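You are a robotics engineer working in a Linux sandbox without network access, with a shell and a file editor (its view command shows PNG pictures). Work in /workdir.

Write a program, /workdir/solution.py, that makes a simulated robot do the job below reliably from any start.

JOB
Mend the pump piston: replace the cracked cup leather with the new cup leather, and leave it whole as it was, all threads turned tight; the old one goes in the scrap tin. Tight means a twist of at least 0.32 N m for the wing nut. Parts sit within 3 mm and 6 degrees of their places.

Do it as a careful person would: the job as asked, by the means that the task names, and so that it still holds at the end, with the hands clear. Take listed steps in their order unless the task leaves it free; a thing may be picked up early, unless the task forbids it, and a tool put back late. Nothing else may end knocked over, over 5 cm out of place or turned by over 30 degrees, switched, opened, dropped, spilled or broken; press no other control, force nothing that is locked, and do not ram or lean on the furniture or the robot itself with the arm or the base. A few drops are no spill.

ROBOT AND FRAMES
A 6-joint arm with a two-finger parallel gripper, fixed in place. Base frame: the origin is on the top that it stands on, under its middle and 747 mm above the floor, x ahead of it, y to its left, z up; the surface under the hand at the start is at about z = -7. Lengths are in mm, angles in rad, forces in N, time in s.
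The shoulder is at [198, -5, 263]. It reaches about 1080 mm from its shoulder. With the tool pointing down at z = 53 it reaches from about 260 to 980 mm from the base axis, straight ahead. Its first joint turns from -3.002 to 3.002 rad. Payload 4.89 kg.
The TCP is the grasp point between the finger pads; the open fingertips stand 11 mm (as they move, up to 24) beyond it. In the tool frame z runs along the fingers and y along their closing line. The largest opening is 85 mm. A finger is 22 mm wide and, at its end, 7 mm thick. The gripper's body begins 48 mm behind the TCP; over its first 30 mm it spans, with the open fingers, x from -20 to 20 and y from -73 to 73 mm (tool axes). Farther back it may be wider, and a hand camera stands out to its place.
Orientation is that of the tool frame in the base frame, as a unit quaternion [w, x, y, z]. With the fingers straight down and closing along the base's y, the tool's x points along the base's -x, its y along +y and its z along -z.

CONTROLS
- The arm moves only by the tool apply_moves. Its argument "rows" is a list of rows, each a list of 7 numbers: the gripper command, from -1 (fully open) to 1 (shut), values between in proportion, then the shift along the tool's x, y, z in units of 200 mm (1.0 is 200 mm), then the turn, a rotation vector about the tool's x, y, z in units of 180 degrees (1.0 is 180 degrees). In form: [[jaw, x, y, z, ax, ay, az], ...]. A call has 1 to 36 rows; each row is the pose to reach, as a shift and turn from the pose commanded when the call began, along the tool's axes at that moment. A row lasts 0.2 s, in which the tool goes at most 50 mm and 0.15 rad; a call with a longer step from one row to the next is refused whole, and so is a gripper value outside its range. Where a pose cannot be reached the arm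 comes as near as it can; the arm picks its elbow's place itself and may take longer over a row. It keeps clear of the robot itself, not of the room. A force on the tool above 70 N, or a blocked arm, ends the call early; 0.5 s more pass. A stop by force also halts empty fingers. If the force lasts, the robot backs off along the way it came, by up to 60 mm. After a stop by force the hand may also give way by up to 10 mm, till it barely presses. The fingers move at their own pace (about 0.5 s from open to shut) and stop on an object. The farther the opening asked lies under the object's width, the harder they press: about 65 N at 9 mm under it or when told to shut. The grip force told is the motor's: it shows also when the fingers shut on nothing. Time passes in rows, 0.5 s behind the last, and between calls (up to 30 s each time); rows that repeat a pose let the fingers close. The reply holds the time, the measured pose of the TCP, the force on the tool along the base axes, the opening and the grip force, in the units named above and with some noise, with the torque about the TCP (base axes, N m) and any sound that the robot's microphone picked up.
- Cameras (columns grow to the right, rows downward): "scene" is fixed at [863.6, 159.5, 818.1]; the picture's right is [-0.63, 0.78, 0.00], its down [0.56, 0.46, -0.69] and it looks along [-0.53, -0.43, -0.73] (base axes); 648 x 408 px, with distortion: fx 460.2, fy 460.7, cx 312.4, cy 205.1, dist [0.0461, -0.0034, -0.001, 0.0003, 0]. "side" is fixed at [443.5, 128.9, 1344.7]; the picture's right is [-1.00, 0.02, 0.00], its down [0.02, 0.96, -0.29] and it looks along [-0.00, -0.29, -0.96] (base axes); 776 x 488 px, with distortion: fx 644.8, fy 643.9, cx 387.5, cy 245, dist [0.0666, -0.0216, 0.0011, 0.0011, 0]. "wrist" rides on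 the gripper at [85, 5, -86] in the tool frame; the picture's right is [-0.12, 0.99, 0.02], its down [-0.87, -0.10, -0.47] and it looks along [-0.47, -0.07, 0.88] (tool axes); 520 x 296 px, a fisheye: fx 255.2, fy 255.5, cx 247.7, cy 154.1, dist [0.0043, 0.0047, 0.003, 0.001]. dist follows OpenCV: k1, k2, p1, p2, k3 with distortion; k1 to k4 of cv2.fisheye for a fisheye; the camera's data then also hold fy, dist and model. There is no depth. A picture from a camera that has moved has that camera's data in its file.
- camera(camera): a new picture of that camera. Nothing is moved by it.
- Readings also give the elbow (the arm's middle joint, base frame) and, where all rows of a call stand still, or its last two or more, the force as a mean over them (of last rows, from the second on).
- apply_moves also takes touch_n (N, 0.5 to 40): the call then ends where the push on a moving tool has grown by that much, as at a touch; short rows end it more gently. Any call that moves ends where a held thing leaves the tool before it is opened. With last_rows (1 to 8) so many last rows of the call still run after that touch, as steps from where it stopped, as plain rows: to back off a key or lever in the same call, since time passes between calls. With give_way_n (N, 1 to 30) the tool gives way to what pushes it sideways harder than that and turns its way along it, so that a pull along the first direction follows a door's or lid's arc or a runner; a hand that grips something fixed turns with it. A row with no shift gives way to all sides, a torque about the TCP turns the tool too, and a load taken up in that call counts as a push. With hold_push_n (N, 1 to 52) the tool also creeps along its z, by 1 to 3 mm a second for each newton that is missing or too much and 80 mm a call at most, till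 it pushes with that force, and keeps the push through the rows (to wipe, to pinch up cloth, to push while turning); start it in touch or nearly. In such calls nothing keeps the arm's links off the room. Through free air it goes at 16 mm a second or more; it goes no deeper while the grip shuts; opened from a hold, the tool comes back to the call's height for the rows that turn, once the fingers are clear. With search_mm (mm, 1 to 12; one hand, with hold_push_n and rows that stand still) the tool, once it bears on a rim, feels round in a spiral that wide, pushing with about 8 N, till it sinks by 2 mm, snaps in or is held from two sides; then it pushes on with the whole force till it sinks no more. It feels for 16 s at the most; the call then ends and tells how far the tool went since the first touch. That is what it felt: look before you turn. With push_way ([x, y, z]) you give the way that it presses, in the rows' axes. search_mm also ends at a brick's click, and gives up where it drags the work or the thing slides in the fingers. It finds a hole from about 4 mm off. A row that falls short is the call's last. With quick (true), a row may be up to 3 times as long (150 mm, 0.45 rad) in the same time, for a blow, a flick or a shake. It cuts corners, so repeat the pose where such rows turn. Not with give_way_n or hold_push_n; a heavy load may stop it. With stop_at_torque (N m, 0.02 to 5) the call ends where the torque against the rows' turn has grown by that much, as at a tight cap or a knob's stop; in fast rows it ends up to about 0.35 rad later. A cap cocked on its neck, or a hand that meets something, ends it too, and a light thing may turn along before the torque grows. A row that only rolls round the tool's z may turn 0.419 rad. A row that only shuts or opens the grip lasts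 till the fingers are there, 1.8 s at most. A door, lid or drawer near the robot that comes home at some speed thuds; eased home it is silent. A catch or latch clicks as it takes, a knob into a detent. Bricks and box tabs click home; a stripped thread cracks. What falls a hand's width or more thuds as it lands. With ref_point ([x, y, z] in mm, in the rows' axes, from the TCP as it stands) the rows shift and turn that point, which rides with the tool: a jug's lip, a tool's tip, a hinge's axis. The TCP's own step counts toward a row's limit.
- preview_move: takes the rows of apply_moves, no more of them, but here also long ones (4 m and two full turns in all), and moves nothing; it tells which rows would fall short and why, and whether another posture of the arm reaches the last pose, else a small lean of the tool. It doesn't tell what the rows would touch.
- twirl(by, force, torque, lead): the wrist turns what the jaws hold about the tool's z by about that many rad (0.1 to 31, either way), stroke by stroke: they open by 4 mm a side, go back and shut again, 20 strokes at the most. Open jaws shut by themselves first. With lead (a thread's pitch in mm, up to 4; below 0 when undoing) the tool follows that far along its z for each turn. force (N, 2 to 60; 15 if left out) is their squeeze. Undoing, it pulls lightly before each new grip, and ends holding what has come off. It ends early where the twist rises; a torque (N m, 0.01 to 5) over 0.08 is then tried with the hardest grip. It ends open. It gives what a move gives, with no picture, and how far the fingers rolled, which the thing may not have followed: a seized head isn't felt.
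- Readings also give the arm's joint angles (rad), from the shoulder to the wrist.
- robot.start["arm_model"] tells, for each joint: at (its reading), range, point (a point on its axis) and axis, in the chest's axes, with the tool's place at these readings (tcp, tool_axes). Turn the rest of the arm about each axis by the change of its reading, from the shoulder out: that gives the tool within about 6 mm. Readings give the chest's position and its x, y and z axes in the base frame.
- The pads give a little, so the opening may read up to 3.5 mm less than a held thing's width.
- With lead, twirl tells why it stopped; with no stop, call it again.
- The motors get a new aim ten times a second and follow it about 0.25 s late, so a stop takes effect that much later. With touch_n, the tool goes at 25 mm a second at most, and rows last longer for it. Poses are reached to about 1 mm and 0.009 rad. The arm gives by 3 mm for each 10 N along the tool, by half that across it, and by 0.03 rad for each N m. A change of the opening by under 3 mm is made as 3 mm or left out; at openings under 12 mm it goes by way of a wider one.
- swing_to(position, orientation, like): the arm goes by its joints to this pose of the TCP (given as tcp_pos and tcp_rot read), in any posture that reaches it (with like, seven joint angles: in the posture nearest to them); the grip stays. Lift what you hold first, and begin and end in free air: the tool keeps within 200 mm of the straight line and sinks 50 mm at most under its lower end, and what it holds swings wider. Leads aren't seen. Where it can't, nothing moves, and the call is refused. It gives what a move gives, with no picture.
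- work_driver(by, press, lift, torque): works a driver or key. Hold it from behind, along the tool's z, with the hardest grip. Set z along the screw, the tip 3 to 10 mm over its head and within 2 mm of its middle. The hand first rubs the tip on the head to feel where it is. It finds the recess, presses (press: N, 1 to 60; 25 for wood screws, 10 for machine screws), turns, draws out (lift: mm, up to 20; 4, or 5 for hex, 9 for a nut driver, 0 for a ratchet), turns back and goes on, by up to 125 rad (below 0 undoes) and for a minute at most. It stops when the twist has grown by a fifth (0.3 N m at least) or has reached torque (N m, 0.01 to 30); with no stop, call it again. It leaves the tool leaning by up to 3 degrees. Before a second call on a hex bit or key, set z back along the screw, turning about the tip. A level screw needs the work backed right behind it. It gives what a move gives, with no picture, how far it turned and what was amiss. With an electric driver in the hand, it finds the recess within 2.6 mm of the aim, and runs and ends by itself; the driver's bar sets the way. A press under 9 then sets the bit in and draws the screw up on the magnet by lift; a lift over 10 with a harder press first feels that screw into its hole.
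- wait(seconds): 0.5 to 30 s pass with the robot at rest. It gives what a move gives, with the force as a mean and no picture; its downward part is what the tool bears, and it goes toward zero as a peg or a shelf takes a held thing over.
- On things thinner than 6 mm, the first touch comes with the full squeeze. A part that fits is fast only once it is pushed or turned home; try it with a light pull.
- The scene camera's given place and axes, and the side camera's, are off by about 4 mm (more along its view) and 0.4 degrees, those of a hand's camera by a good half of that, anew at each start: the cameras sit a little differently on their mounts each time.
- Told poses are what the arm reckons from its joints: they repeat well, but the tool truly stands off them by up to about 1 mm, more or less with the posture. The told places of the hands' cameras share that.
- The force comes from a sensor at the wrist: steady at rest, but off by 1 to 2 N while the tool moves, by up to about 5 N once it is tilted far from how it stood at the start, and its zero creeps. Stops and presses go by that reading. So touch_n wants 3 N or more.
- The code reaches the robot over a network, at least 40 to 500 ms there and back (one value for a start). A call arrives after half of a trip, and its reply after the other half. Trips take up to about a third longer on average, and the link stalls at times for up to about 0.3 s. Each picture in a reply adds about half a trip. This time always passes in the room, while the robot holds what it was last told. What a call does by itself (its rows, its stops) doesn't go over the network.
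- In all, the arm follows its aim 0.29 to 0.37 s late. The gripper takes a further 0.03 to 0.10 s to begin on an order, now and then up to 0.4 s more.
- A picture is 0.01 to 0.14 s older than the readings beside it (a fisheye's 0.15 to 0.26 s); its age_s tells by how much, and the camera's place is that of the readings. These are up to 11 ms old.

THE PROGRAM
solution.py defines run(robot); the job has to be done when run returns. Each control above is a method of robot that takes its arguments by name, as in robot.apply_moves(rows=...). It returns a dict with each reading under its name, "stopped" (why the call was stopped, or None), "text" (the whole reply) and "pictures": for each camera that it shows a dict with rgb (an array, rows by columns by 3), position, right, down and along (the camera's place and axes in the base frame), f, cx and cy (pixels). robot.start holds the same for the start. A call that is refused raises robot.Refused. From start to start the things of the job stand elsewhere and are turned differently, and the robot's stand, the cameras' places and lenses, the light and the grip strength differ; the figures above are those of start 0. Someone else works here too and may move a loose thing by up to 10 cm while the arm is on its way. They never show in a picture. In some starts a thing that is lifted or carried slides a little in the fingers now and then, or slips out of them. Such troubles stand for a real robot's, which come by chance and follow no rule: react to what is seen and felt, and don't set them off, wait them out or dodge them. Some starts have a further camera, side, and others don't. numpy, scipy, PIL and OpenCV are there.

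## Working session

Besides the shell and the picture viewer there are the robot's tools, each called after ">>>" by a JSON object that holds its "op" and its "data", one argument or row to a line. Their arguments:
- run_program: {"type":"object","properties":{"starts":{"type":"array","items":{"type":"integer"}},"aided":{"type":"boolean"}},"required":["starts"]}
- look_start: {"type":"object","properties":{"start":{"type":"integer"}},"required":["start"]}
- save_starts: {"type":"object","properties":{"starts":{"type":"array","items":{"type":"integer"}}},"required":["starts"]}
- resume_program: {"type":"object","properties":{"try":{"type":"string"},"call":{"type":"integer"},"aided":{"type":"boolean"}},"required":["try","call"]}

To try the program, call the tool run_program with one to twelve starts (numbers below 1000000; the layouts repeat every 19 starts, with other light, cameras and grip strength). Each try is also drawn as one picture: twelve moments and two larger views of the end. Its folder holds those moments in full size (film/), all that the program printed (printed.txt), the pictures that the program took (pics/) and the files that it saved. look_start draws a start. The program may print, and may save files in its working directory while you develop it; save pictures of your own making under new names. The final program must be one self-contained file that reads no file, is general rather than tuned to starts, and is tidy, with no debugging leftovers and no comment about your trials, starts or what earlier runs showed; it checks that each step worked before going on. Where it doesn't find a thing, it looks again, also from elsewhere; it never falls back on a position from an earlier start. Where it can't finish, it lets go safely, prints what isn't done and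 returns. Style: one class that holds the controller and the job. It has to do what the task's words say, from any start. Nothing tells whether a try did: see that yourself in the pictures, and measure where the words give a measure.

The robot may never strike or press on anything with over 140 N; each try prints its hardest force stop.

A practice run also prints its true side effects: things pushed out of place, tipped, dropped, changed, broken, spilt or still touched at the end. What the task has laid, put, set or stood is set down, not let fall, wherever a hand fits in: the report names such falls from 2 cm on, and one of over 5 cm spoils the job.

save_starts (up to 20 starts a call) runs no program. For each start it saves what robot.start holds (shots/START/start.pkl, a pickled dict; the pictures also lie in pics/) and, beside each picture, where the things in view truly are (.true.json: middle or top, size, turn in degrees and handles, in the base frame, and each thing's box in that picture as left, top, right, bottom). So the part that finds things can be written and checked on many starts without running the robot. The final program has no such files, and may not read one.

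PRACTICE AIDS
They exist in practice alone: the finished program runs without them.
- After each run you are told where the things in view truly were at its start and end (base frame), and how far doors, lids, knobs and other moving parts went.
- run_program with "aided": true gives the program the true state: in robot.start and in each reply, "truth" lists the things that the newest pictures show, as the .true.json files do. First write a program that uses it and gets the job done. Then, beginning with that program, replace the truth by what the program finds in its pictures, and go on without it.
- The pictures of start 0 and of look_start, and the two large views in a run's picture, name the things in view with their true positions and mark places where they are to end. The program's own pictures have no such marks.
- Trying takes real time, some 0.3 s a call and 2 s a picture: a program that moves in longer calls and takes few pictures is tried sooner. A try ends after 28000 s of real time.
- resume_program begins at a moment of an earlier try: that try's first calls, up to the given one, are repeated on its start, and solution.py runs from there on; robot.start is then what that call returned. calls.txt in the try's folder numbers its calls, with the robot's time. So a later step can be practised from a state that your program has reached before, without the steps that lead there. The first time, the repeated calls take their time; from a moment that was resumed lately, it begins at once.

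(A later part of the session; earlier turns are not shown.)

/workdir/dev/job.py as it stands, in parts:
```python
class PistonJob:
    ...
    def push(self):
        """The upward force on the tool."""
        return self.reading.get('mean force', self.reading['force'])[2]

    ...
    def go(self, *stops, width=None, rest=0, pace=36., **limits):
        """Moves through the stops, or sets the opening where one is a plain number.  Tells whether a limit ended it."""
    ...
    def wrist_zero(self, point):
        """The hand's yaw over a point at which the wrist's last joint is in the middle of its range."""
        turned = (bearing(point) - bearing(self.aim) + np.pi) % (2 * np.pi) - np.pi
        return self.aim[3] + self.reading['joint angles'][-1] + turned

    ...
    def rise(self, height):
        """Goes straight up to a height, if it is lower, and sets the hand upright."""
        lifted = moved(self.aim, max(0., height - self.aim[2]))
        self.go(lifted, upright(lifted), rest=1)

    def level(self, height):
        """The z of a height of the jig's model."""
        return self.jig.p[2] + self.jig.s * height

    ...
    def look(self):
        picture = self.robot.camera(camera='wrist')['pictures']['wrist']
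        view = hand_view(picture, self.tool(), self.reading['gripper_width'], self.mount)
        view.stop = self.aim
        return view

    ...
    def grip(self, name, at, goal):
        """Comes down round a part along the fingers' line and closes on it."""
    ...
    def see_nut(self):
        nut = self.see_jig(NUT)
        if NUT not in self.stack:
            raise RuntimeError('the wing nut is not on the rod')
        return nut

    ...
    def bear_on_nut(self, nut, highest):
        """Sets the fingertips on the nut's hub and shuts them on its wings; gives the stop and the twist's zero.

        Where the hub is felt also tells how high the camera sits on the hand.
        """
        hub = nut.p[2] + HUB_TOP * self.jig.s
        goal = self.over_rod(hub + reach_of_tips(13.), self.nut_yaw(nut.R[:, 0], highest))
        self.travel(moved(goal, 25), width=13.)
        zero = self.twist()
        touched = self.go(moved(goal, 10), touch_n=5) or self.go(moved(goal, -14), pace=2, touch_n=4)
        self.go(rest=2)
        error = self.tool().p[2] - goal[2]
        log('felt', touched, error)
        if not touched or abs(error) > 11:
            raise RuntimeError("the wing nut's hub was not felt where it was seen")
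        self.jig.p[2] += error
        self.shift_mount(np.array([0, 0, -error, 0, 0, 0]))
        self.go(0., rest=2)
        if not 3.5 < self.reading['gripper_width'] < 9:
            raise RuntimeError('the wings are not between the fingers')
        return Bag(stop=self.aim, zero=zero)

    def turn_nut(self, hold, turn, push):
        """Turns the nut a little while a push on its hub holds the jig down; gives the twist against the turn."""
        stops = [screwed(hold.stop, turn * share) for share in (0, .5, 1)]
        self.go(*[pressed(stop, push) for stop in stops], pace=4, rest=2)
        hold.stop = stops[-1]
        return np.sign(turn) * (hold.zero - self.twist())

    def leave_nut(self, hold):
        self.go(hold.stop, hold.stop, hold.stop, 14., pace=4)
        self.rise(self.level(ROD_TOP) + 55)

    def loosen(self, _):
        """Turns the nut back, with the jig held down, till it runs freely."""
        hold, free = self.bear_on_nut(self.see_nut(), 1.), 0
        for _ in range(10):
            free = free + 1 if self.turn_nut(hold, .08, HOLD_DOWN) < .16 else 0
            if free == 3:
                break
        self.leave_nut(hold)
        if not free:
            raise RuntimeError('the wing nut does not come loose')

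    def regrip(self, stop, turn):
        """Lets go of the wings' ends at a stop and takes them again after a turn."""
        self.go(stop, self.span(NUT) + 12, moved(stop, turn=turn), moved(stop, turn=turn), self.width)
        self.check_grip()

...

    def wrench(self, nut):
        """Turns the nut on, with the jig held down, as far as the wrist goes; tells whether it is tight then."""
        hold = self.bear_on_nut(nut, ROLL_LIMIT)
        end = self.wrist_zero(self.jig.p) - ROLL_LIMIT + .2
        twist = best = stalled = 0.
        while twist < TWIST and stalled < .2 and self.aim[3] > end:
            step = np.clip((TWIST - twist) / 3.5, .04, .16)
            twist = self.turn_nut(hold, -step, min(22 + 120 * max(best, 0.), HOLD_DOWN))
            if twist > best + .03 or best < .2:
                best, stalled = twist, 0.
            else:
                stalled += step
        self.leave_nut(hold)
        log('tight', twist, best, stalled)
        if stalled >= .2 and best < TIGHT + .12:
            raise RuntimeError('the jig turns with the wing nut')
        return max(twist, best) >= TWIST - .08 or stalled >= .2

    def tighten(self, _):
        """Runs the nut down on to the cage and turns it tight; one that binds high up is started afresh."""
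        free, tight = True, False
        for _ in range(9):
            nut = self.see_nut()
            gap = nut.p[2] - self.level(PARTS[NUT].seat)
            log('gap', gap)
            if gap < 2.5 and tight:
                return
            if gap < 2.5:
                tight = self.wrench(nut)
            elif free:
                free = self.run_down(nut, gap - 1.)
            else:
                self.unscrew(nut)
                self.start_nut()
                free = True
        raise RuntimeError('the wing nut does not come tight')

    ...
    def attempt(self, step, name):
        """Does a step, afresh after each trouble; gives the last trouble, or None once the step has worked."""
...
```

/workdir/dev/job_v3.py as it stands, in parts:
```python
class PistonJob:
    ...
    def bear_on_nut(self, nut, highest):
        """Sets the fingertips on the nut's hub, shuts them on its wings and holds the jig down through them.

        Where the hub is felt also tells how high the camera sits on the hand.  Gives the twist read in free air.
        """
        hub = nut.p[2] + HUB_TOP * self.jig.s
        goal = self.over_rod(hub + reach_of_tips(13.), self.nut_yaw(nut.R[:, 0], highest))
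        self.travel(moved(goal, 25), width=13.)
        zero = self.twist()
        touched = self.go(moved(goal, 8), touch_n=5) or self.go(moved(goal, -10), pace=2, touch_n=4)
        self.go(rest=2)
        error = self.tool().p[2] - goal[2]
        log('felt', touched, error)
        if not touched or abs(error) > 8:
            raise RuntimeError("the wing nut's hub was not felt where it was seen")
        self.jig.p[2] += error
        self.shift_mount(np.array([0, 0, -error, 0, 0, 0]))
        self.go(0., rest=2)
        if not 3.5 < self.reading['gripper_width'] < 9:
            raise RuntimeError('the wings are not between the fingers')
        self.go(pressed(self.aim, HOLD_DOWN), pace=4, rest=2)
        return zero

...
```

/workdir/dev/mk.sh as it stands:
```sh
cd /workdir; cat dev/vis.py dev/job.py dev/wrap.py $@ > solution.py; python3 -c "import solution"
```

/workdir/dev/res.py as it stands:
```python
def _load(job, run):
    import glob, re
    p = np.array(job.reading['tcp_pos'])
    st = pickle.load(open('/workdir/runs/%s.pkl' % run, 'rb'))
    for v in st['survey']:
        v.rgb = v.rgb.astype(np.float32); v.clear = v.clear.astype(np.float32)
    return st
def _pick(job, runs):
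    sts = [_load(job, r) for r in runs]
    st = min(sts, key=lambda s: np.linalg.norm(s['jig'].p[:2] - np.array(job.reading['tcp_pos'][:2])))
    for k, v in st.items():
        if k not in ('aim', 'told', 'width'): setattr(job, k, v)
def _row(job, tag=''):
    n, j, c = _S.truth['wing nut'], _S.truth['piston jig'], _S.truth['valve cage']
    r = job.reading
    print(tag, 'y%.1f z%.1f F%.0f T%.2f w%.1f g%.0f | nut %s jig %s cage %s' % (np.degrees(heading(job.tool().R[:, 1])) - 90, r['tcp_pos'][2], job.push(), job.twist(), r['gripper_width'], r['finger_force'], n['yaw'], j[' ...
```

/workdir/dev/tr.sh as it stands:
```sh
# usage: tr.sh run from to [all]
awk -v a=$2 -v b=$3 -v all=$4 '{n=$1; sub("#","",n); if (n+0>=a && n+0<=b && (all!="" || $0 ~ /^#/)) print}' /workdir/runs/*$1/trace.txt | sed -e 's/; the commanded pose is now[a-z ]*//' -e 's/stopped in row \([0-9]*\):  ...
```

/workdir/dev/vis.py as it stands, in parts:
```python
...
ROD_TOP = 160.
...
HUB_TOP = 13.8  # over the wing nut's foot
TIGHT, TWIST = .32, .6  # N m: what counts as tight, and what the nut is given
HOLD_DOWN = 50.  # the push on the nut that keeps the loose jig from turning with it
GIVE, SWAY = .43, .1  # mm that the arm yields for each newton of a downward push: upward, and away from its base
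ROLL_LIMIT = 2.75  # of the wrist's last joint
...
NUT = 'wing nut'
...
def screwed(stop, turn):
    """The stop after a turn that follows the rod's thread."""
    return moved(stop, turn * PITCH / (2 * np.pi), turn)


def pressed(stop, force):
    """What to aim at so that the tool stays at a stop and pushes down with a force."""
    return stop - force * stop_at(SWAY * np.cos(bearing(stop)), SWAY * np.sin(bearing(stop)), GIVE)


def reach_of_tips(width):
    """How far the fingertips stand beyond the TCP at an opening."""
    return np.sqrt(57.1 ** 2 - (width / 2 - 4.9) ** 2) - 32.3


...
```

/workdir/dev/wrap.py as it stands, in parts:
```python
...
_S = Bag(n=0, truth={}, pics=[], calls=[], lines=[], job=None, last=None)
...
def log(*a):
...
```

>>> {"op": "resume_program", "data": {
  "try": "runs/043_start111",
  "call": 315,
  "aided": true
}}

```text
start 111: the program ran to its end; ended at 723 s after 62 calls; force stops 0; side effects: pp nut is still touched; picture: runs/045_start111/film.png
truly, at the start (base frame, mm): piston jig middle [485.0, -176.0, 71.0], turned 179.0 degrees; piston plate middle [485.0, -176.0, 74.0], turned 179.0 degrees; cup leather middle [780.0, -326.0, 8.0], turned 16.0 degrees; brass spreader middle [485.0, -176.0, 96.0], turned 179.0 degrees; valve cage middle [485.0, -176.0, 123.0], turned 179.0 degrees; wing nut middle [485.0, -176.0, 151.0], turned 179.0 degrees; cracked cup leather middle [485.0, -176.0, 87.0], turned 179.0 degrees; scrap tin top [254.0, -306.0, -3.0], turned -175.0 degrees; spares board middle [733.0, -266.0, -3.0], turned 171.0 degrees; scrap tin middle [254.0, -306.0, 8.0], turned -175.0 degrees
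truly, at the end (base frame, mm): piston jig middle [487.0, -177.0, 71.0], turned 128.0 degrees; piston plate middle [487.0, -177.0, 74.0], turned 128.0 degrees; cup leather middle [486.0, -177.0, 87.0], turned -6.0 degrees; brass spreader middle [486.0, -177.0, 96.0], turned -171.0 degrees; valve cage middle [487.0, -177.0, 123.0], turned -142.0 degrees; wing nut middle [487.0, -177.0, 151.0], turned 133.0 degrees; cracked cup leather middle [254.0, -308.0, 5.0], turned -164.0 degrees; scrap tin top [254.0, -306.0, -3.0], turned -175.0 degrees; spares board middle [733.0, -266.0, -3.0], turned 172.0 degrees; scrap tin middle [254.0, -306.0, 8.0], turned -175.0 degrees; pump piston leaflet middle [254.0, -556.0, 132.0], turned -164.0 degrees
on -8:0.12(j180) -12:0.11 -15:0.13 -19:0.14 -22:0.13 -25:0.14 -29:0.17 -32:0.23 -35:0.27 -39:0.32 -42:0.38 -45:0.30 -49:0.43 -52:0.43 -55:0.70 -57:0.89(j179) -60:0.90 -63:1.19 -67:1.27 -69:1.39(j178) -70:1.26(j176) -71:1.35(j173) -72:1.36(j171) -72:1.37(j168) -73:1.36(j165) -73:1.29(j162) -73:1.34(j158) -73:1.35(j155) -73:1.28(j152) -73:1.32(j148) -73:1.38(j145) -74:1.18(j142) -74:1.33(j139) -74:1.34(j135) -74:1.27(j132) -74:1.33(j128)
off -74:-0.23 -73:-1.25 -69:-1.20 -66:-1.07 -62:-0.92 -58:-0.68 -55:-0.63 -51:-0.51 -47:-0.47 -44:-0.33 -40:-0.29 -36:-0.27 -33:-0.23 -29:-0.19 -26:-0.15 -22:-0.12 -19:-0.13 -15:-0.12 -12:-0.13 -9:-0.11 -5:-0.12 -2:-0.11 2:-0.09 5:-0.08
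```

>>> {"op": "resume_program", "data": {
  "try": "runs/043_start110",
  "call": 307,
  "aided": true
}}

```text
start 110: the program ran to its end; ended at 781 s after 62 calls; force stops 0; side effects: pp nut is still touched; picture: runs/046_start110/film.png
truly, at the start (base frame, mm): piston jig middle [447.0, -413.0, 75.0], turned 155.0 degrees; piston plate middle [447.0, -413.0, 78.0], turned 155.0 degrees; cup leather middle [673.0, -249.0, 13.0], turned 28.0 degrees; brass spreader middle [447.0, -413.0, 100.0], turned 155.0 degrees; valve cage middle [447.0, -413.0, 127.0], turned 155.0 degrees; wing nut middle [447.0, -413.0, 155.0], turned 155.0 degrees; cracked cup leather middle [447.0, -413.0, 91.0], turned 155.0 degrees; scrap tin top [187.0, -276.0, 0.0], turned 172.0 degrees; pump piston leaflet middle [64.0, -539.0, 127.0], turned 178.0 degrees; scrap tin middle [187.0, -276.0, 11.0], turned 172.0 degrees
truly, at the end (base frame, mm): piston jig middle [444.0, -414.0, 75.0], turned 139.0 degrees; piston plate middle [444.0, -413.0, 78.0], turned 139.0 degrees; cup leather middle [444.0, -413.0, 91.0], turned -18.0 degrees; brass spreader middle [443.0, -414.0, 99.0], turned 127.0 degrees; valve cage middle [443.0, -414.0, 127.0], turned 126.0 degrees; wing nut middle [444.0, -414.0, 154.0], turned 95.0 degrees; cracked cup leather middle [187.0, -278.0, 8.0], turned 160.0 degrees; scrap tin top [187.0, -276.0, 0.0], turned 172.0 degrees; spares board middle [684.0, -279.0, 1.0], turned -158.0 degrees; scrap tin middle [187.0, -276.0, 11.0], turned 172.0 degrees; frog game leaflet middle [690.0, -637.0, 127.0], turned 180.0 degrees; pump piston leaflet middle [64.0, -539.0, 127.0], turned 178.0 degrees
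on -10:0.12(j155) -14:0.14 -17:0.14 -20:0.17 -24:0.22 -27:0.27 -31:0.33 -34:0.40 -37:0.49 -40:0.55 -43:0.67 -46:0.77 -50:0.90 -53:0.96 -55:1.14 -58:1.23 -61:1.29 -62:1.32 -63:1.34(j154) -63:1.01 -64:1.25 -64:1.26 -65:1.25 -65:1.20 -64:1.26(j153) -65:1.35 -66:1.39 -66:1.48(j152) -67:1.55(j151) -67:1.57(j149) -69:1.61(j148) -69:1.56(j145) -70:1.56(j143) -71:1.47(j141) -71:1.53(j138) -72:1.54(j136)
off -72:0.66 -72:0.57 -72:0.43 -72:0.29 -72:0.20 -72:0.21 -72:0.38 -72:0.22 -72:0.14 -72:0.31 -72:0.31 -72:-0.48 -72:-1.12 -72:-1.16(j137) -72:-1.30(j138) -72:-1.36(j139) -69:-1.45 -66:-1.40 -62:-1.25 -59:-1.12 -55:-0.96 -51:-0.84 -48:-0.72 -44:-0.62
```

```bash
cd /workdir && python3 - <<'E'
def sub(s, a, b, n=1):
    assert s.count(a) == n, (a, s.count(a))
    return s.replace(a, b)
j = open('dev/job.py').read()
j = sub(j, '''        """Sets the fingertips on the nut's hub and shuts them on its wings; gives the stop and the twist's zero.

        Where the hub is felt also tells how high the camera sits on the hand.
''', '''        """Sets the fingertips on the nut's hub, shuts them on its wings and holds the jig down through them.

        Where the hub is felt also tells how high the camera sits on the hand.  Gives the twist read in free air.
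''')
a, b = j.index("        return Bag(stop=self.aim, zero=zero)"), j.index("    def regrip(")
j = j[:a] + '''        self.go(pressed(self.aim, HOLD_DOWN), pace=4, rest=3)
        return zero

    def turn_nut(self, turn, zero):
        """Turns the nut by a small step; gives the twist against it."""
        self.go(screwed(self.aim, turn / 2), screwed(self.aim, turn))
        return np.sign(turn) * (zero - self.twist())

    def leave_nut(self):
        eased = pressed(self.aim, -HOLD_DOWN)
        self.go(eased, eased, eased, 14., pace=4)
        self.rise(self.level(ROD_TOP) + 55)

    def back_off(self, zero):
        """Turns the nut back till it runs freely, and lets go of it."""
        twists, end = [1.], min(self.aim[3] + 1.4, self.wrist_zero(self.jig.p) + ROLL_LIMIT)
        while max(twists[-3:]) > .14 and self.aim[3] < end and not stalls(twists[1:]):
            twists.append(self.turn_nut(.08, zero))
        log('back', twists)
        self.leave_nut()
        if twists[-1] > .25:
            raise RuntimeError('the wing nut does not come loose')

    def loosen(self, _):
        """Turns the nut back, with the jig held down, till it runs freely."""
        zero, twists = self.bear_on_nut(self.see_nut(), 1.), []
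        while len(twists) < 3 or max(twists[-3:]) > .14 and len(twists) < 20 and not stalls(twists):
            twists.append(self.turn_nut(.08, zero))
        log('loose', twists)
        self.leave_nut()
        if twists[-1] > .25:
            raise RuntimeError('the wing nut does not come loose')

''' + j[b:]
a, b = j.index("    def back_off("), j.index("    def loosen(")
j = j[:a] + j[b:]
a, b = j.index("    def wrench("), j.index("    def tighten(")
j = j[:a] + '''    def wrench(self, nut):
        """Turns the nut on with the jig held down; tells whether it went from running lightly to tight in this grip.

        A seated nut can stick when it is taken anew, and then feels tighter than it is.  So the grip is changed only
        while the nut runs freely, and one that resists from the first is backed off.
        """
        zero, twists = self.bear_on_nut(nut, ROLL_LIMIT), [0.]
        end = self.wrist_zero(self.jig.p) - ROLL_LIMIT
        while min(twists[-2:]) < TWIST and not stalls(twists):
            free = max(twists[-2:]) < .11
            if self.aim[3] < end + 1.5 * free:
                break
            twists.append(self.turn_nut(-.14 if free and len(twists) > 3 else -.06, zero))
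        self.leave_nut()
        log('tight', twists[1:4], len(twists), twists[-12:])
        twist = min(twists[-2:])
        if min(twists[2:]) > TIGHT:
            self.loosen(NUT)
            return False
        if stalls(twists) and twist < 1.4 * TIGHT:
            raise RuntimeError('the jig turns with the wing nut')
        return twist >= 1.4 * TIGHT

''' + j[b:]
open('dev/job.py', 'w').write(j)
v = open('dev/vis.py').read()
v = sub(v, "TIGHT, TWIST = .32, .6 ", "TIGHT, TWIST = .32, .65 ")
v = sub(v, "def reach_of_tips(", '''def stalls(twists):
    """Whether a strong twist has stayed level over the last steps of a turn, as it does when the jig turns along."""
    return len(twists) > 4 and min(twists[-5:]) > .25 and abs(sum(twists[-2:]) - sum(twists[-5:-3])) < .1


def reach_of_tips(''')
open('dev/vis.py', 'w').write(v)
E
for s in 043_start111 043_start113 033_start101 043_start112; do grep "STEP 10\|gap" runs/$s/trace.txt | tr '\n' ' '; echo; done
cat > dev/x9.py <<'E'
def _check(job):
    job.go(rest=25)
    a = _S.truth['wing nut']['yaw'], _S.truth['piston jig']['yaw']
    zero = job.bear_on_nut(job.see_nut(), 1.)
    print(a, 'off', *['%.2f' % job.turn_nut(.05, zero) for _ in range(10)], _S.truth['wing nut']['yaw'], _S.truth['piston jig']['yaw'])
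    job.leave_nut()
def _dev(job):
    import glob
    _pick(job, [f[14:-4] for r in ('043_start111', '043_start113', '033_start101', '043_start112') for f in [max(glob.glob('/workdir/runs/%s/state_*.pkl' % r), key=lambda f: int(f.split('_')[-1][:-4]))]])
    job.held = None; job.shunned = []
    job.look()
    print(job.attempt(job.tighten, NUT))
    print(*[l.split('|')[0] for l in _S.lines if ' tight ' in l or 'loose ' in l or 'TROUBLE' in l], sep='\n')
    _check(job)
E
sh dev/mk.sh dev/res.py dev/x9.py
```

```text
#230 STEP 10 tighten the wing nut #234 gap 8.44 #266 gap 1.17 #310 gap 0.30 #331 gap -0.04 #343 gap 0.08 
#257 STEP 10 tighten the wing nut #261 gap 6.14 #287 gap 1.14 #330 gap 0.27 #362 gap -0.15 #374 gap -0.07 
#220 STEP 10 tighten the wing nut #224 gap 8.74 #256 gap 1.31 #285 gap 0.53 #311 gap -0.01 #333 gap -0.43 
#272 STEP 10 tighten the wing nut #276 gap 7.92 #307 gap 1.14 #343 gap 0.52 #375 gap -0.01 #394 gap -0.29 
```

>>> {"op": "resume_program", "data": {
  "try": "runs/043_start113",
  "call": 358,
  "aided": true
}}

```text
start 113: the program ran to its end; ended at 921 s after 90 calls; force stops 0; side effects: none; picture: runs/047_start113/film.png
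truly, at the start (base frame, mm): piston jig middle [196.0, 512.0, 73.0], turned -52.0 degrees; piston plate middle [196.0, 512.0, 76.0], turned -52.0 degrees; cup leather middle [216.0, 665.0, 15.0], turned 179.0 degrees; brass spreader middle [196.0, 512.0, 97.0], turned -52.0 degrees; valve cage middle [196.0, 512.0, 123.0], turned -52.0 degrees; wing nut middle [196.0, 512.0, 150.0], turned -52.0 degrees; cracked cup leather middle [196.0, 512.0, 88.0], turned -52.0 degrees; scrap tin top [261.0, 270.0, 2.0], turned -84.0 degrees; pump piston leaflet middle [512.0, 184.0, 134.0], turned -93.0 degrees; scrap tin middle [261.0, 270.0, 13.0], turned -84.0 degrees
truly, at the end (base frame, mm): piston jig middle [193.0, 514.0, 73.0], turned -53.0 degrees; piston plate middle [192.0, 514.0, 76.0], turned -56.0 degrees; cup leather middle [192.0, 514.0, 88.0], turned -154.0 degrees; brass spreader middle [192.0, 514.0, 97.0], turned -145.0 degrees; valve cage middle [192.0, 514.0, 123.0], turned -53.0 degrees; wing nut middle [193.0, 514.0, 149.0], turned 105.0 degrees; cracked cup leather middle [259.0, 268.0, 10.0], turned 149.0 degrees; scrap tin top [261.0, 270.0, 2.0], turned -84.0 degrees; spares board middle [185.0, 681.0, 3.0], turned -93.0 degrees; scrap tin middle [261.0, 270.0, 13.0], turned -84.0 degrees
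None
#17 tight [0.46 0.55 0.66] 5 [0.00 0.46 0.55 0.66 0.76] 
#36 loose [0.56 0.42 0.31 0.22 0.18 0.13 0.10 0.11]
#62 tight [0.09 0.10 0.12] 13 [0.09 0.10 0.12 0.16 0.23 0.26 0.35 0.42 0.51 0.61 0.76 0.84] 
(77.0, -53.0) off 0.68 0.61 0.52 0.44 0.37 0.30 0.24 0.20 0.17 0.15 105.0 -53.0
```

>>> {"op": "resume_program", "data": {
  "try": "runs/033_start101",
  "call": 285,
  "aided": true
}}

```text
start 101: the program ran to its end; ended at 726 s after 71 calls; force stops 0; side effects: none; picture: runs/048_start101/film.png
truly, at the start (base frame, mm): piston jig middle [462.0, -394.0, 71.0], turned -159.0 degrees; piston plate middle [462.0, -394.0, 75.0], turned -159.0 degrees; cup leather middle [636.0, -287.0, 2.0], turned 12.0 degrees; brass spreader middle [462.0, -394.0, 96.0], turned -159.0 degrees; valve cage middle [462.0, -394.0, 123.0], turned -159.0 degrees; wing nut middle [462.0, -394.0, 150.0], turned -159.0 degrees; cracked cup leather middle [462.0, -394.0, 87.0], turned -159.0 degrees; scrap tin top [221.0, -290.0, -2.0], turned 177.0 degrees; scrap tin middle [221.0, -290.0, 9.0], turned 177.0 degrees
truly, at the end (base frame, mm): 
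None
#28 tight [0.01 0.04 0.05] 16 [0.02 0.05 0.05 0.03 0.03 0.04 0.03 0.03 0.04 0.03 0.04 0.04] 
#65 tight [0.06 0.05 0.08] 26 [0.13 0.14 0.17 0.19 0.25 0.34 0.39 0.45 0.56 0.50 0.56 0.53] 
Traceback (most recent call last):
  File "solution.py", line 1465, in run
    _dev(_S.job)
    ~~~~^^^^^^^^
  File "solution.py", line 1503, in _dev
    _check(job)
    ~~~~~~^^^^^
  File "solution.py", line 1492, in _check
    a = _S.truth['wing nut']['yaw'], _S.truth['piston jig']['yaw']
        ~~~~~~~~^^^^^^^^^^^^
KeyError: 'wing nut'
```

>>> {"op": "resume_program", "data": {
  "try": "runs/043_start112",
  "call": 343,
  "aided": true
}}

```text
start 112: the program ran to its end; ended at 942 s after 89 calls; force stops 0; side effects: none; picture: runs/049_start112/film.png
truly, at the start (base frame, mm): piston jig middle [533.0, -278.0, 73.0], turned -150.0 degrees; piston plate middle [533.0, -278.0, 76.0], turned -150.0 degrees; cup leather middle [725.0, -230.0, 12.0], turned -89.0 degrees; brass spreader middle [533.0, -278.0, 98.0], turned -150.0 degrees; valve cage middle [533.0, -278.0, 125.0], turned -150.0 degrees; wing nut middle [533.0, -278.0, 152.0], turned -150.0 degrees; cracked cup leather middle [533.0, -278.0, 89.0], turned -150.0 degrees; scrap tin top [320.0, -301.0, -1.0], turned -176.0 degrees; spares board middle [700.0, -167.0, 0.0], turned 158.0 degrees
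truly, at the end (base frame, mm): piston jig middle [536.0, -277.0, 73.0], turned -153.0 degrees; piston plate middle [537.0, -278.0, 76.0], turned -154.0 degrees; cup leather middle [537.0, -277.0, 89.0], turned -95.0 degrees; brass spreader middle [536.0, -278.0, 97.0], turned 170.0 degrees; valve cage middle [537.0, -278.0, 125.0], turned -101.0 degrees; wing nut middle [536.0, -277.0, 152.0], turned 175.0 degrees; cracked cup leather middle [321.0, -304.0, 7.0], turned -136.0 degrees; scrap tin top [320.0, -301.0, -1.0], turned -176.0 degrees; spares board middle [700.0, -167.0, 0.0], turned 159.0 degrees; scrap tin middle [320.0, -301.0, 10.0], turned -176.0 degrees; frog game leaflet middle [802.0, -559.0, 136.0], turned -177.0 degrees; pump piston leaflet middle [207.0, -558.0, 136.0], turned -174.0 degrees
None
#28 tight [0.02 -0.00 -0.02] 16 [-0.00 0.01 0.03 0.02 0.02 0.01 0.01 0.01 0.02 0.02 0.02 0.02] 
#61 tight [0.08 0.07 0.06] 22 [0.11 0.13 0.17 0.17 0.22 0.27 0.36 0.39 0.49 0.56 0.69 0.71] 
(147.0, -153.0) off 0.52 0.49 0.41 0.31 0.31 0.24 0.20 0.17 0.14 0.13 175.0 -153.0
```

```bash
cd /workdir; grep "see jig" runs/048_start101/trace.txt | cut -c1-100; sh dev/tr.sh 048_start101 55 66 all | cut -c1-120; grep -c . dev/job.py; grep -n "def stalls" dev/vis.py
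```

```text
#5 see jig wing nut True <[455.0 -393.8 -4.89] y20.8 t0.0 s0.953 sc0.60> 0.62 347.9 310.5 [-3.78 -0.
#32 see jig wing nut True <[454.5 -393.6 -4.69] y20.8 t0.0 s0.953 sc0.63> 0.65 396.1 359.1 [-0.46 0.
#70 see jig wing nut True <[454.1 -394.0 -4.72] y10.1 t0.0 s0.953 sc0.67> 0.67 384.5 382.0 [-0.39 -0
   55 t698 turn_nut r3 p[454.9 -393.2 174.4] y-47.6 j-0.19 F[2.20 -1.70 47.9] T[0.20 0.30 0.16] w5.7 g86  
   56 t699 turn_nut r3 p[454.9 -393.2 174.4] y-51.2 j-0.13 F[2.20 -1.50 47.9] T[0.17 0.30 0.22] w5.7 g86  
   57 t700 turn_nut r3 p[454.9 -393.2 174.4] y-54.3 j-0.08 F[2.20 -1.90 47.4] T[0.18 0.29 0.31] w5.7 g86  
   58 t702 turn_nut r3 p[454.9 -393.2 174.4] y-58.0 j-0.02 F[0.00 0.50 48.4] T[0.25 0.39 0.36] w5.9 g86  
   59 t703 turn_nut r3 p[454.9 -393.1 174.4] y-60.9 j0.04 F[-0.50 1.00 48.6] T[0.16 0.30 0.42] w5.9 g86  
   60 t705 turn_nut r3 p[454.9 -393.1 174.4] y-64.5 j0.10 F[-0.60 0.70 48.3] T[0.09 0.29 0.53] w5.9 g86  
   61 t706 turn_nut r3 p[454.5 -393.1 174.4] y-67.9 j0.16 F[0.30 -1.10 45.9] T[-0.17 0.18 0.47] w5.9 g86  
   62 t707 turn_nut r3 p[454.4 -393.4 174.4] y-71.3 j0.22 F[-0.50 0.30 48.5] T[0.25 0.32 0.53] w5.9 g86  
   63 t709 turn_nut r3 p[454.4 -393.5 174.3] y-74.6 j0.27 F[-0.40 -0.40 46.8] T[-0.02 0.24 0.50] w5.9 g86  
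   64 t712 leave_nut r9 p[454.5 -393.5 175.0] y-75.7 j0.29 F[-0.17 0.27 1.32] T[-0.05 -0.01 -0.01] w14.0 g0  
   65 t713 rise r3 p[454.9 -393.8 203.3] y-75.7 j0.29 F[-0.21 0.07 0.41] T[0.00 -0.03 -0.03] w14.0 g0  
#65 tight [0.06 0.05 0.08] 26 [0.13 0.14 0.17 0.19 0.25 0.34 0.39 0.45 0.56 0.50 0.56 0.53] |  | 
   66 t715 travel r4 p[454.9 -393.8 203.2] y-75.7 j0.29 F[-0.16 -0.15 0.23] T[-0.02 -0.07 -0.02] w85.3 g0  
805
111:def stalls(twists):
```

```bash
cd /workdir && python3 - <<'E'
import glob,re
for d in sorted(glob.glob('runs/0[234]*')):
    try: L=open(d+'/trace.txt').read().split('\n')
    except: continue
    i=[k for k,l in enumerate(L) if 'STEP 1 ' in l]; e=[k for k,l in enumerate(L) if 'STEP 2 ' in l]
    if not i or not e: continue
    seg=L[i[0]:e[0]]
    tw=[re.search(r'T\[\S+ \S+ (\S+)\]',l).group(1) for l in seg if ' loosen r' in l or 'turn_nut' in l]
    g=[re.search(r' g(\d+)',l).group(1) for l in seg if ' loosen r' in l or 'turn_nut' in l][:1]
    ys=[float(re.search(r'\] y(\S+)',l).group(1)) for l in L[i[0]:] if 'see jig' in l][:2]
    print(d[5:], 'L%d'%(int(d.split('start')[1])%19), g, ' '.join(tw), 'dy %.1f'%(ys[1]-ys[0]) if len(ys)>1 else '')
E
```

```text
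027_start79 L3 ['38'] -0.06 -0.05 -0.02 dy 0.4
027_start83 L7 ['47'] -0.47 -0.06 -0.06 -0.05 dy 0.0
027_start85 L9 ['40'] -0.60 -0.06 -0.05 -0.06 dy 0.1
027_start86 L10 ['25'] -0.43 -0.07 -0.08 -0.07 dy -0.2
027_start87 L11 ['32'] -0.56 -0.05 -0.04 -0.05 -0.03 -0.04 -0.05 -0.05 -0.04 -0.04 -0.04 -0.05 -0.04 dy -1.3
027_start88 L12 ['63'] -0.67 -0.06 -0.08 -0.07 dy -0.5
030_start83 L7 ['46'] -0.47 -0.04 -0.05 -0.05 dy -0.1
030_start85 L9 ['40'] -0.62 -0.06 -0.07 -0.07 dy 0.3
030_start87 L11 ['32'] -0.58 -0.06 -0.04 -0.07 dy -0.4
032_start95 L0 ['76'] -0.03 -0.04 -0.02 dy 0.1
032_start96 L1 ['70'] -0.52 -0.06 -0.08 -0.10 dy 0.0
032_start97 L2 ['49'] -0.41 -0.07 -0.05 -0.06 dy 1.2
032_start98 L3 ['95'] -0.60 -0.07 -0.05 -0.05 dy 0.0
033_start100 L5 ['57'] -0.05 -0.05 -0.05 dy -0.1
033_start101 L6 ['86'] -0.39 -0.07 -0.07 -0.08 dy 0.1
033_start102 L7 ['79'] -0.49 -0.07 -0.08 -0.07 dy 0.0
033_start103 L8 ['61'] -0.06 -0.03 -0.04 dy 0.1
033_start104 L9 ['75'] -0.06 -0.07 -0.06 dy 0.1
033_start105 L10 ['51'] -0.04 -0.02 -0.03 dy 0.4
033_start106 L11 ['54'] -0.05 -0.06 -0.03 dy 0.1
033_start99 L4 ['34'] -0.05 -0.06 -0.06 dy 0.9
043_start103 L8 ['60'] -0.05 -0.04 -0.04 dy 0.0
043_start107 L12 ['93'] -0.39 -0.07 -0.06 -0.06 dy -0.1
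043_start108 L13 ['53'] -0.37 -0.05 -0.06 0.02 dy 1.8
043_start109 L14 ['62'] -0.05 -0.06 -0.05 dy 0.1
043_start110 L15 ['30'] -0.43 -0.06 -0.06 -0.07 dy -0.4
043_start111 L16 ['94'] -0.47 -0.07 -0.07 -0.05 dy 0.5
043_start112 L17 ['61'] -0.54 -0.07 -0.05 -0.07 dy -0.1
043_start113 L18 ['72'] -0.06 -0.05 -0.04 dy 0.0
```

```bash
cd /workdir && python3 - <<'E'
def sub(s, a, b, n=1):
    assert s.count(a) == n, (a, s.count(a))
    return s.replace(a, b)
j = open('dev/job.py').read()
j = sub(j, "Where the hub is felt also tells how high the camera sits on the hand.  Gives the twist read in free air.\n",
 "Where the hub is felt also tells how high the camera sits on the hand.  Gives the twist read in free air and\n        the push asked of the arm.\n")
j = sub(j, '''        self.go(pressed(self.aim, HOLD_DOWN), pace=4, rest=3)
        return zero

    def turn_nut(self, turn, zero):''', '''        self.go(pressed(self.aim, .75 * HOLD_DOWN), pace=4, rest=3)
        more = np.clip(HOLD_DOWN - self.push(), 0., .4 * HOLD_DOWN)
        self.go(pressed(self.aim, more), pace=3, rest=2)
        return Bag(zero=zero, push=.75 * HOLD_DOWN + more)

    def turn_nut(self, hold, turn):''')
j = sub(j, "np.sign(turn) * (zero - self.twist())", "np.sign(turn) * (hold.zero - self.twist())")
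j = sub(j, '''    def leave_nut(self):
        eased = pressed(self.aim, -HOLD_DOWN)''', '''    def leave_nut(self, hold):
        eased = pressed(self.aim, -hold.push)''')
j = sub(j, "self.leave_nut()", "self.leave_nut(hold)", 2)
j = sub(j, "zero, twists = self.bear_on_nut(", "hold, twists = self.bear_on_nut(", 2)
j = sub(j, "self.turn_nut(.08, zero)", "self.turn_nut(hold, .08)")
j = sub(j, "self.turn_nut(-.14 if free and len(twists) > 3 else -.06, zero)", "self.turn_nut(hold, -.14 if free and len(twists) > 3 else -.06)")
j = sub(j, "1.4 * TIGHT", "1.3 * TIGHT", 2)
open('dev/job.py', 'w').write(j)
v = open('dev/vis.py').read()
v = sub(v, "HOLD_DOWN = 50. ", "HOLD_DOWN = 55. ")
open('dev/vis.py', 'w').write(v)
E
sed -n '/def bear_on_nut/,/def regrip/p;/def wrench/,/the job$/p' dev/job.py; sh dev/mk.sh
```

```text
    def bear_on_nut(self, nut, highest):
        """Sets the fingertips on the nut's hub, shuts them on its wings and holds the jig down through them.

        Where the hub is felt also tells how high the camera sits on the hand.  Gives the twist read in free air and
        the push asked of the arm.
        """
        hub = nut.p[2] + HUB_TOP * self.jig.s
        goal = self.over_rod(hub + reach_of_tips(13.), self.nut_yaw(nut.R[:, 0], highest))
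        self.travel(moved(goal, 25), width=13.)
        zero = self.twist()
        touched = self.go(moved(goal, 10), touch_n=5) or self.go(moved(goal, -14), pace=2, touch_n=4)
        self.go(rest=2)
        error = self.tool().p[2] - goal[2]
        log('felt', touched, error)
        if not touched or abs(error) > 11:
            raise RuntimeError("the wing nut's hub was not felt where it was seen")
        self.jig.p[2] += error
        self.shift_mount(np.array([0, 0, -error, 0, 0, 0]))
        self.go(0., rest=2)
        if not 3.5 < self.reading['gripper_width'] < 9:
            raise RuntimeError('the wings are not between the fingers')
        self.go(pressed(self.aim, .75 * HOLD_DOWN), pace=4, rest=3)
        more = np.clip(HOLD_DOWN - self.push(), 0., .4 * HOLD_DOWN)
        self.go(pressed(self.aim, more), pace=3, rest=2)
        return Bag(zero=zero, push=.75 * HOLD_DOWN + more)

    def turn_nut(self, hold, turn):
        """Turns the nut by a small step; gives the twist against it."""
        self.go(screwed(self.aim, turn / 2), screwed(self.aim, turn))
        return np.sign(turn) * (hold.zero - self.twist())

    def leave_nut(self, hold):
        eased = pressed(self.aim, -hold.push)
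        self.go(eased, eased, eased, 14., pace=4)
        self.rise(self.level(ROD_TOP) + 55)

    def loosen(self, _):
        """Turns the nut back, with the jig held down, till it runs freely."""
        hold, twists = self.bear_on_nut(self.see_nut(), 1.), []
        while len(twists) < 3 or max(twists[-3:]) > .14 and len(twists) < 20 and not stalls(twists):
            twists.append(self.turn_nut(hold, .08))
        log('loose', twists)
        self.leave_nut(hold)
        if twists[-1] > .25:
            raise RuntimeError('the wing nut does not come loose')

    def regrip(self, stop, turn):
    def wrench(self, nut):
        """Turns the nut on with the jig held down; tells whether it went from running lightly to tight in this grip.

        A seated nut can stick when it is taken anew, and then feels tighter than it is.  So the grip is changed only
        while the nut runs freely, and one that resists from the first is backed off.
        """
        hold, twists = self.bear_on_nut(nut, ROLL_LIMIT), [0.]
        end = self.wrist_zero(self.jig.p) - ROLL_LIMIT
        while min(twists[-2:]) < TWIST and not stalls(twists):
            free = max(twists[-2:]) < .11
            if self.aim[3] < end + 1.5 * free:
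                break
            twists.append(self.turn_nut(hold, -.14 if free and len(twists) > 3 else -.06))
        self.leave_nut(hold)
        log('tight', twists[1:4], len(twists), twists[-12:])
        twist = min(twists[-2:])
        if min(twists[2:]) > TIGHT:
            self.loosen(NUT)
            return False
        if stalls(twists) and twist < 1.3 * TIGHT:
            raise RuntimeError('the jig turns with the wing nut')
        return twist >= 1.3 * TIGHT

    def tighten(self, _):
        """Runs the nut down on to the cage and turns it tight; one that binds high up is started afresh."""
        free, tight = True, False
        for _ in range(9):
            nut = self.see_nut()
            gap = nut.p[2] - self.level(PARTS[NUT].seat)
            log('gap', gap)
            if gap < 2.5 and tight:
                return
            if gap < 2.5:
                tight = self.wrench(nut)
            elif free:
                free = self.run_down(nut, gap - 1.)
            else:
                self.unscrew(nut)
                self.start_nut()
                free = True
        raise RuntimeError('the wing nut does not come tight')

    # ------------------------------------------------------------ the job
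```

```bash
cd /workdir && python3 - <<'E'
def sub(s, a, b, n=1):
    assert s.count(a) == n, (a, s.count(a))
    return s.replace(a, b)
j = open('dev/job.py').read()
j = sub(j, '''        twist = min(twists[-2:])
        if min(twists[2:]) > TIGHT:
            self.loosen(NUT)
            return False
        if stalls(twists) and twist < 1.3 * TIGHT:
            raise RuntimeError('the jig turns with the wing nut')
        return twist >= 1.3 * TIGHT
''', '''        tight = min(twists[-2:]) >= TIGHT
        if tight and sum(twist < TIGHT for twist in twists[1:]) < 4:
            self.loosen(NUT)
            return False
        if stalls(twists) and not tight:
            raise RuntimeError('the jig turns with the wing nut')
        return tight
''')
j = sub(j, '''        for _ in range(9):
            nut = self.see_nut()''', '''        for _ in range(12):
            nut = self.see_nut()''')
open('dev/job.py', 'w').write(j)
v = open('dev/vis.py').read()
a = v.index("TIGHT, TWIST = "); b = v.index("\n", a)
v = v[:a] + "TIGHT, TWIST = .42, .65  # N m: the least that is taken for tight (.32 and a margin), and what the nut is given" + v[b:]
open('dev/vis.py', 'w').write(v)
E
sh dev/mk.sh
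```

```text
(no output)
```

>>> {"op": "run_program", "data": {
  "starts": [114,115,116,117,118,119,120,121],
  "aided": true
}}

```text
start 114: the program ran to its end; ended at 862 s after 395 calls; force stops 0; side effects: none; picture: runs/050_start114/film.png
truly, at the start (base frame, mm): piston jig middle [516.0, -309.0, 70.0], turned 141.0 degrees; piston plate middle [516.0, -309.0, 74.0], turned 141.0 degrees; cup leather middle [686.0, -249.0, 10.0], turned 169.0 degrees; brass spreader middle [516.0, -309.0, 95.0], turned 141.0 degrees; valve cage middle [516.0, -309.0, 122.0], turned 141.0 degrees; wing nut middle [516.0, -309.0, 149.0], turned 141.0 degrees; cracked cup leather middle [516.0, -309.0, 86.0], turned 141.0 degrees; scrap tin top [289.0, -255.0, -3.0], turned 163.0 degrees; pump piston leaflet middle [324.0, -544.0, 137.0], turned -175.0 degrees; scrap tin middle [289.0, -255.0, 8.0], turned 163.0 degrees
truly, at the end (base frame, mm): piston jig middle [518.0, -308.0, 70.0], turned 140.0 degrees; piston plate middle [518.0, -308.0, 74.0], turned 140.0 degrees; cup leather middle [518.0, -308.0, 86.0], turned 108.0 degrees; brass spreader middle [518.0, -308.0, 95.0], turned 79.0 degrees; valve cage middle [518.0, -307.0, 122.0], turned 109.0 degrees; wing nut middle [518.0, -308.0, 149.0], turned 128.0 degrees; cracked cup leather middle [289.0, -257.0, 5.0], turned 73.0 degrees; scrap tin top [289.0, -255.0, -3.0], turned 163.0 degrees; pump piston leaflet middle [324.0, -544.0, 137.0], turned -175.0 degrees; spares board middle [729.0, -259.0, -2.0], turned -150.0 degrees; scrap tin middle [289.0, -255.0, 8.0], turned 163.0 degrees; frog game leaflet middle [803.0, -514.0, 137.0], turned -174.0 degrees

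start 115: the program ran to its end; ended at 781 s after 377 calls; force stops 0; side effects: none; picture: runs/050_start115/film.png
truly, at the start (base frame, mm): piston jig middle [414.0, -192.0, 68.0], turned -69.0 degrees; piston plate middle [414.0, -192.0, 71.0], turned -69.0 degrees; cup leather middle [329.0, 123.0, 8.0], turned 133.0 degrees; brass spreader middle [414.0, -192.0, 93.0], turned -69.0 degrees; valve cage middle [414.0, -192.0, 120.0], turned -69.0 degrees; wing nut middle [414.0, -192.0, 147.0], turned -69.0 degrees; cracked cup leather middle [414.0, -192.0, 84.0], turned -69.0 degrees; scrap tin top [643.0, -302.0, -5.0], turned -70.0 degrees; frog game leaflet middle [547.0, 302.0, 122.0], turned -48.0 degrees; spares board middle [333.0, 86.0, -4.0], turned -41.0 degrees
truly, at the end (base frame, mm): piston jig middle [410.0, -188.0, 68.0], turned -70.0 degrees; piston plate middle [411.0, -188.0, 71.0], turned -71.0 degrees; cup leather middle [410.0, -188.0, 84.0], turned 132.0 degrees; brass spreader middle [410.0, -187.0, 92.0], turned -72.0 degrees; valve cage middle [411.0, -187.0, 119.0], turned -41.0 degrees; wing nut middle [410.0, -188.0, 146.0], turned -170.0 degrees; cracked cup leather middle [645.0, -304.0, 3.0], turned 56.0 degrees; scrap tin top [644.0, -302.0, -5.0], turned -70.0 degrees; scrap tin middle [644.0, -302.0, 6.0], turned -70.0 degrees; spares board middle [333.0, 86.0, -4.0], turned -40.0 degrees

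start 116: the program ran to its end; ended at 695 s after 351 calls; force stops 0; side effects: none; picture: runs/050_start116/film.png
truly, at the start (base frame, mm): piston jig middle [519.0, -301.0, 75.0], turned -137.0 degrees; piston plate middle [519.0, -301.0, 78.0], turned -137.0 degrees; cup leather middle [667.0, -183.0, 15.0], turned -128.0 degrees; brass spreader middle [519.0, -301.0, 100.0], turned -137.0 degrees; valve cage middle [519.0, -301.0, 127.0], turned -137.0 degrees; wing nut middle [519.0, -301.0, 155.0], turned -137.0 degrees; cracked cup leather middle [519.0, -301.0, 91.0], turned -137.0 degrees; scrap tin top [253.0, -238.0, 2.0], turned -163.0 degrees; spares board middle [725.0, -172.0, 2.0], turned 176.0 degrees
truly, at the end (base frame, mm): piston jig middle [518.0, -301.0, 75.0], turned -138.0 degrees; piston plate middle [518.0, -301.0, 78.0], turned -138.0 degrees; cup leather middle [519.0, -301.0, 91.0], turned -160.0 degrees; brass spreader middle [518.0, -300.0, 100.0], turned 131.0 degrees; valve cage middle [518.0, -301.0, 127.0], turned -138.0 degrees; wing nut middle [518.0, -301.0, 154.0], turned 175.0 degrees; cracked cup leather middle [254.0, -241.0, 10.0], turned -91.0 degrees; scrap tin top [253.0, -238.0, 2.0], turned -163.0 degrees; spares board middle [725.0, -172.0, 2.0], turned 176.0 degrees; scrap tin middle [253.0, -238.0, 13.0], turned -163.0 degrees; frog game leaflet middle [796.0, -551.0, 136.0], turned -177.0 degrees; pump piston leaflet middle [251.0, -569.0, 136.0], turned -176.0 degrees

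start 117: the program ran to its end; ended at 708 s after 380 calls; force stops 0; side effects: none; picture: runs/050_start117/film.png
truly, at the start (base frame, mm): piston jig middle [230.0, -489.0, 77.0], turned -165.0 degrees; piston plate middle [230.0, -489.0, 81.0], turned -165.0 degrees; cup leather middle [267.0, -243.0, 17.0], turned -55.0 degrees; brass spreader middle [230.0, -489.0, 102.0], turned -165.0 degrees; valve cage middle [230.0, -489.0, 130.0], turned -165.0 degrees; wing nut middle [230.0, -489.0, 157.0], turned -165.0 degrees; cracked cup leather middle [230.0, -489.0, 93.0], turned -165.0 degrees; scrap tin top [223.0, -736.0, 3.0], turned -118.0 degrees; scrap tin middle [223.0, -736.0, 15.0], turned -118.0 degrees
truly, at the end (base frame, mm): piston jig middle [230.0, -490.0, 77.0], turned -167.0 degrees; piston plate middle [230.0, -491.0, 81.0], turned -167.0 degrees; cup leather middle [229.0, -491.0, 93.0], turned -57.0 degrees; brass spreader middle [229.0, -490.0, 102.0], turned -167.0 degrees; valve cage middle [229.0, -491.0, 130.0], turned -161.0 degrees; wing nut middle [230.0, -490.0, 157.0], turned 112.0 degrees; cracked cup leather middle [227.0, -738.0, 11.0], turned -50.0 degrees; scrap tin top [223.0, -736.0, 3.0], turned -118.0 degrees; spares board middle [253.0, -277.0, 4.0], turned -67.0 degrees; scrap tin middle [223.0, -736.0, 15.0], turned -118.0 degrees; pump piston leaflet middle [539.0, -717.0, 130.0], turned -103.0 degrees

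start 118: the program ran to its end; ended at 840 s after 393 calls; force stops 0; side effects: none; picture: runs/050_start118/film.png
truly, at the start (base frame, mm): piston jig middle [507.0, -274.0, 66.0], turned -154.0 degrees; piston plate middle [507.0, -274.0, 69.0], turned -154.0 degrees; cup leather middle [714.0, -259.0, 9.0], turned -80.0 degrees; brass spreader middle [507.0, -274.0, 90.0], turned -154.0 degrees; valve cage middle [507.0, -274.0, 116.0], turned -154.0 degrees; wing nut middle [507.0, -274.0, 142.0], turned -154.0 degrees; cracked cup leather middle [507.0, -274.0, 81.0], turned -154.0 degrees; scrap tin top [199.0, -295.0, -4.0], turned 171.0 degrees; scrap tin middle [199.0, -295.0, 7.0], turned 171.0 degrees; spares board middle [697.0, -214.0, -3.0], turned 162.0 degrees
truly, at the end (base frame, mm): piston jig middle [506.0, -274.0, 66.0], turned -154.0 degrees; piston plate middle [507.0, -275.0, 69.0], turned -152.0 degrees; cup leather middle [507.0, -274.0, 81.0], turned -111.0 degrees; brass spreader middle [507.0, -275.0, 89.0], turned -149.0 degrees; valve cage middle [507.0, -275.0, 115.0], turned -154.0 degrees; wing nut middle [506.0, -274.0, 141.0], turned 169.0 degrees; cracked cup leather middle [198.0, -298.0, 3.0], turned -156.0 degrees; scrap tin top [199.0, -296.0, -4.0], turned 171.0 degrees; spares board middle [697.0, -214.0, -3.0], turned 162.0 degrees; scrap tin middle [199.0, -296.0, 7.0], turned 171.0 degrees; frog game leaflet middle [776.0, -534.0, 119.0], turned -174.0 degrees

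start 119: the program ran to its end; ended at 854 s after 377 calls; force stops 0; side effects: none; picture: runs/050_start119/film.png
truly, at the start (base frame, mm): piston jig middle [336.0, -464.0, 69.0], turned -103.0 degrees; piston plate middle [336.0, -464.0, 73.0], turned -103.0 degrees; cup leather middle [309.0, -248.0, 1.0], turned -104.0 degrees; brass spreader middle [336.0, -464.0, 94.0], turned -103.0 degrees; valve cage middle [336.0, -464.0, 121.0], turned -103.0 degrees; wing nut middle [336.0, -464.0, 147.0], turned -103.0 degrees; cracked cup leather middle [336.0, -464.0, 85.0], turned -103.0 degrees; scrap tin top [229.0, -668.0, -3.0], turned -107.0 degrees; scrap tin middle [229.0, -668.0, 7.0], turned -107.0 degrees
truly, at the end (base frame, mm): piston jig middle [335.0, -460.0, 69.0], turned -104.0 degrees; piston plate middle [336.0, -460.0, 73.0], turned -92.0 degrees; cup leather middle [335.0, -461.0, 85.0], turned -106.0 degrees; brass spreader middle [336.0, -460.0, 93.0], turned -104.0 degrees; valve cage middle [336.0, -460.0, 120.0], turned -105.0 degrees; wing nut middle [335.0, -460.0, 147.0], turned 129.0 degrees; cracked cup leather middle [228.0, -668.0, 4.0], turned 9.0 degrees; scrap tin top [229.0, -668.0, -3.0], turned -107.0 degrees; pump piston leaflet middle [590.0, -596.0, 122.0], turned -93.0 degrees; scrap tin middle [229.0, -668.0, 7.0], turned -107.0 degrees; spares board middle [186.0, -270.0, -2.0], turned -83.0 degrees

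start 120: the program ran to its end; ended at 815 s after 401 calls; force stops 0; side effects: none; picture: runs/050_start120/film.png
truly, at the start (base frame, mm): 
truly, at the end (base frame, mm):

start 121: the program ran to its end; ended at 1064 s after 493 calls; force stops 0; side effects: none; picture: runs/050_start121/film.png
truly, at the start (base frame, mm): piston jig middle [460.0, -273.0, 69.0], turned -172.0 degrees; piston plate middle [460.0, -273.0, 72.0], turned -172.0 degrees; cup leather middle [713.0, -268.0, 8.0], turned 96.0 degrees; brass spreader middle [460.0, -273.0, 93.0], turned -172.0 degrees; valve cage middle [460.0, -273.0, 119.0], turned -172.0 degrees; wing nut middle [460.0, -273.0, 145.0], turned -172.0 degrees; cracked cup leather middle [460.0, -273.0, 85.0], turned -172.0 degrees; scrap tin top [208.0, -341.0, 0.0], turned 180.0 degrees
truly, at the end (base frame, mm): piston jig middle [461.0, -274.0, 69.0], turned -173.0 degrees; piston plate middle [462.0, -274.0, 72.0], turned -176.0 degrees; cup leather middle [462.0, -274.0, 84.0], turned -26.0 degrees; brass spreader middle [462.0, -274.0, 93.0], turned 102.0 degrees; valve cage middle [462.0, -273.0, 119.0], turned -150.0 degrees; wing nut middle [461.0, -274.0, 144.0], turned 44.0 degrees; cracked cup leather middle [208.0, -344.0, 7.0], turned 12.0 degrees; scrap tin top [209.0, -342.0, 0.0], turned 180.0 degrees; spares board middle [672.0, -359.0, 0.0], turned -158.0 degrees; scrap tin middle [209.0, -342.0, 11.0], turned 180.0 degrees; pump piston leaflet middle [207.0, -538.0, 119.0], turned 171.0 degrees
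```

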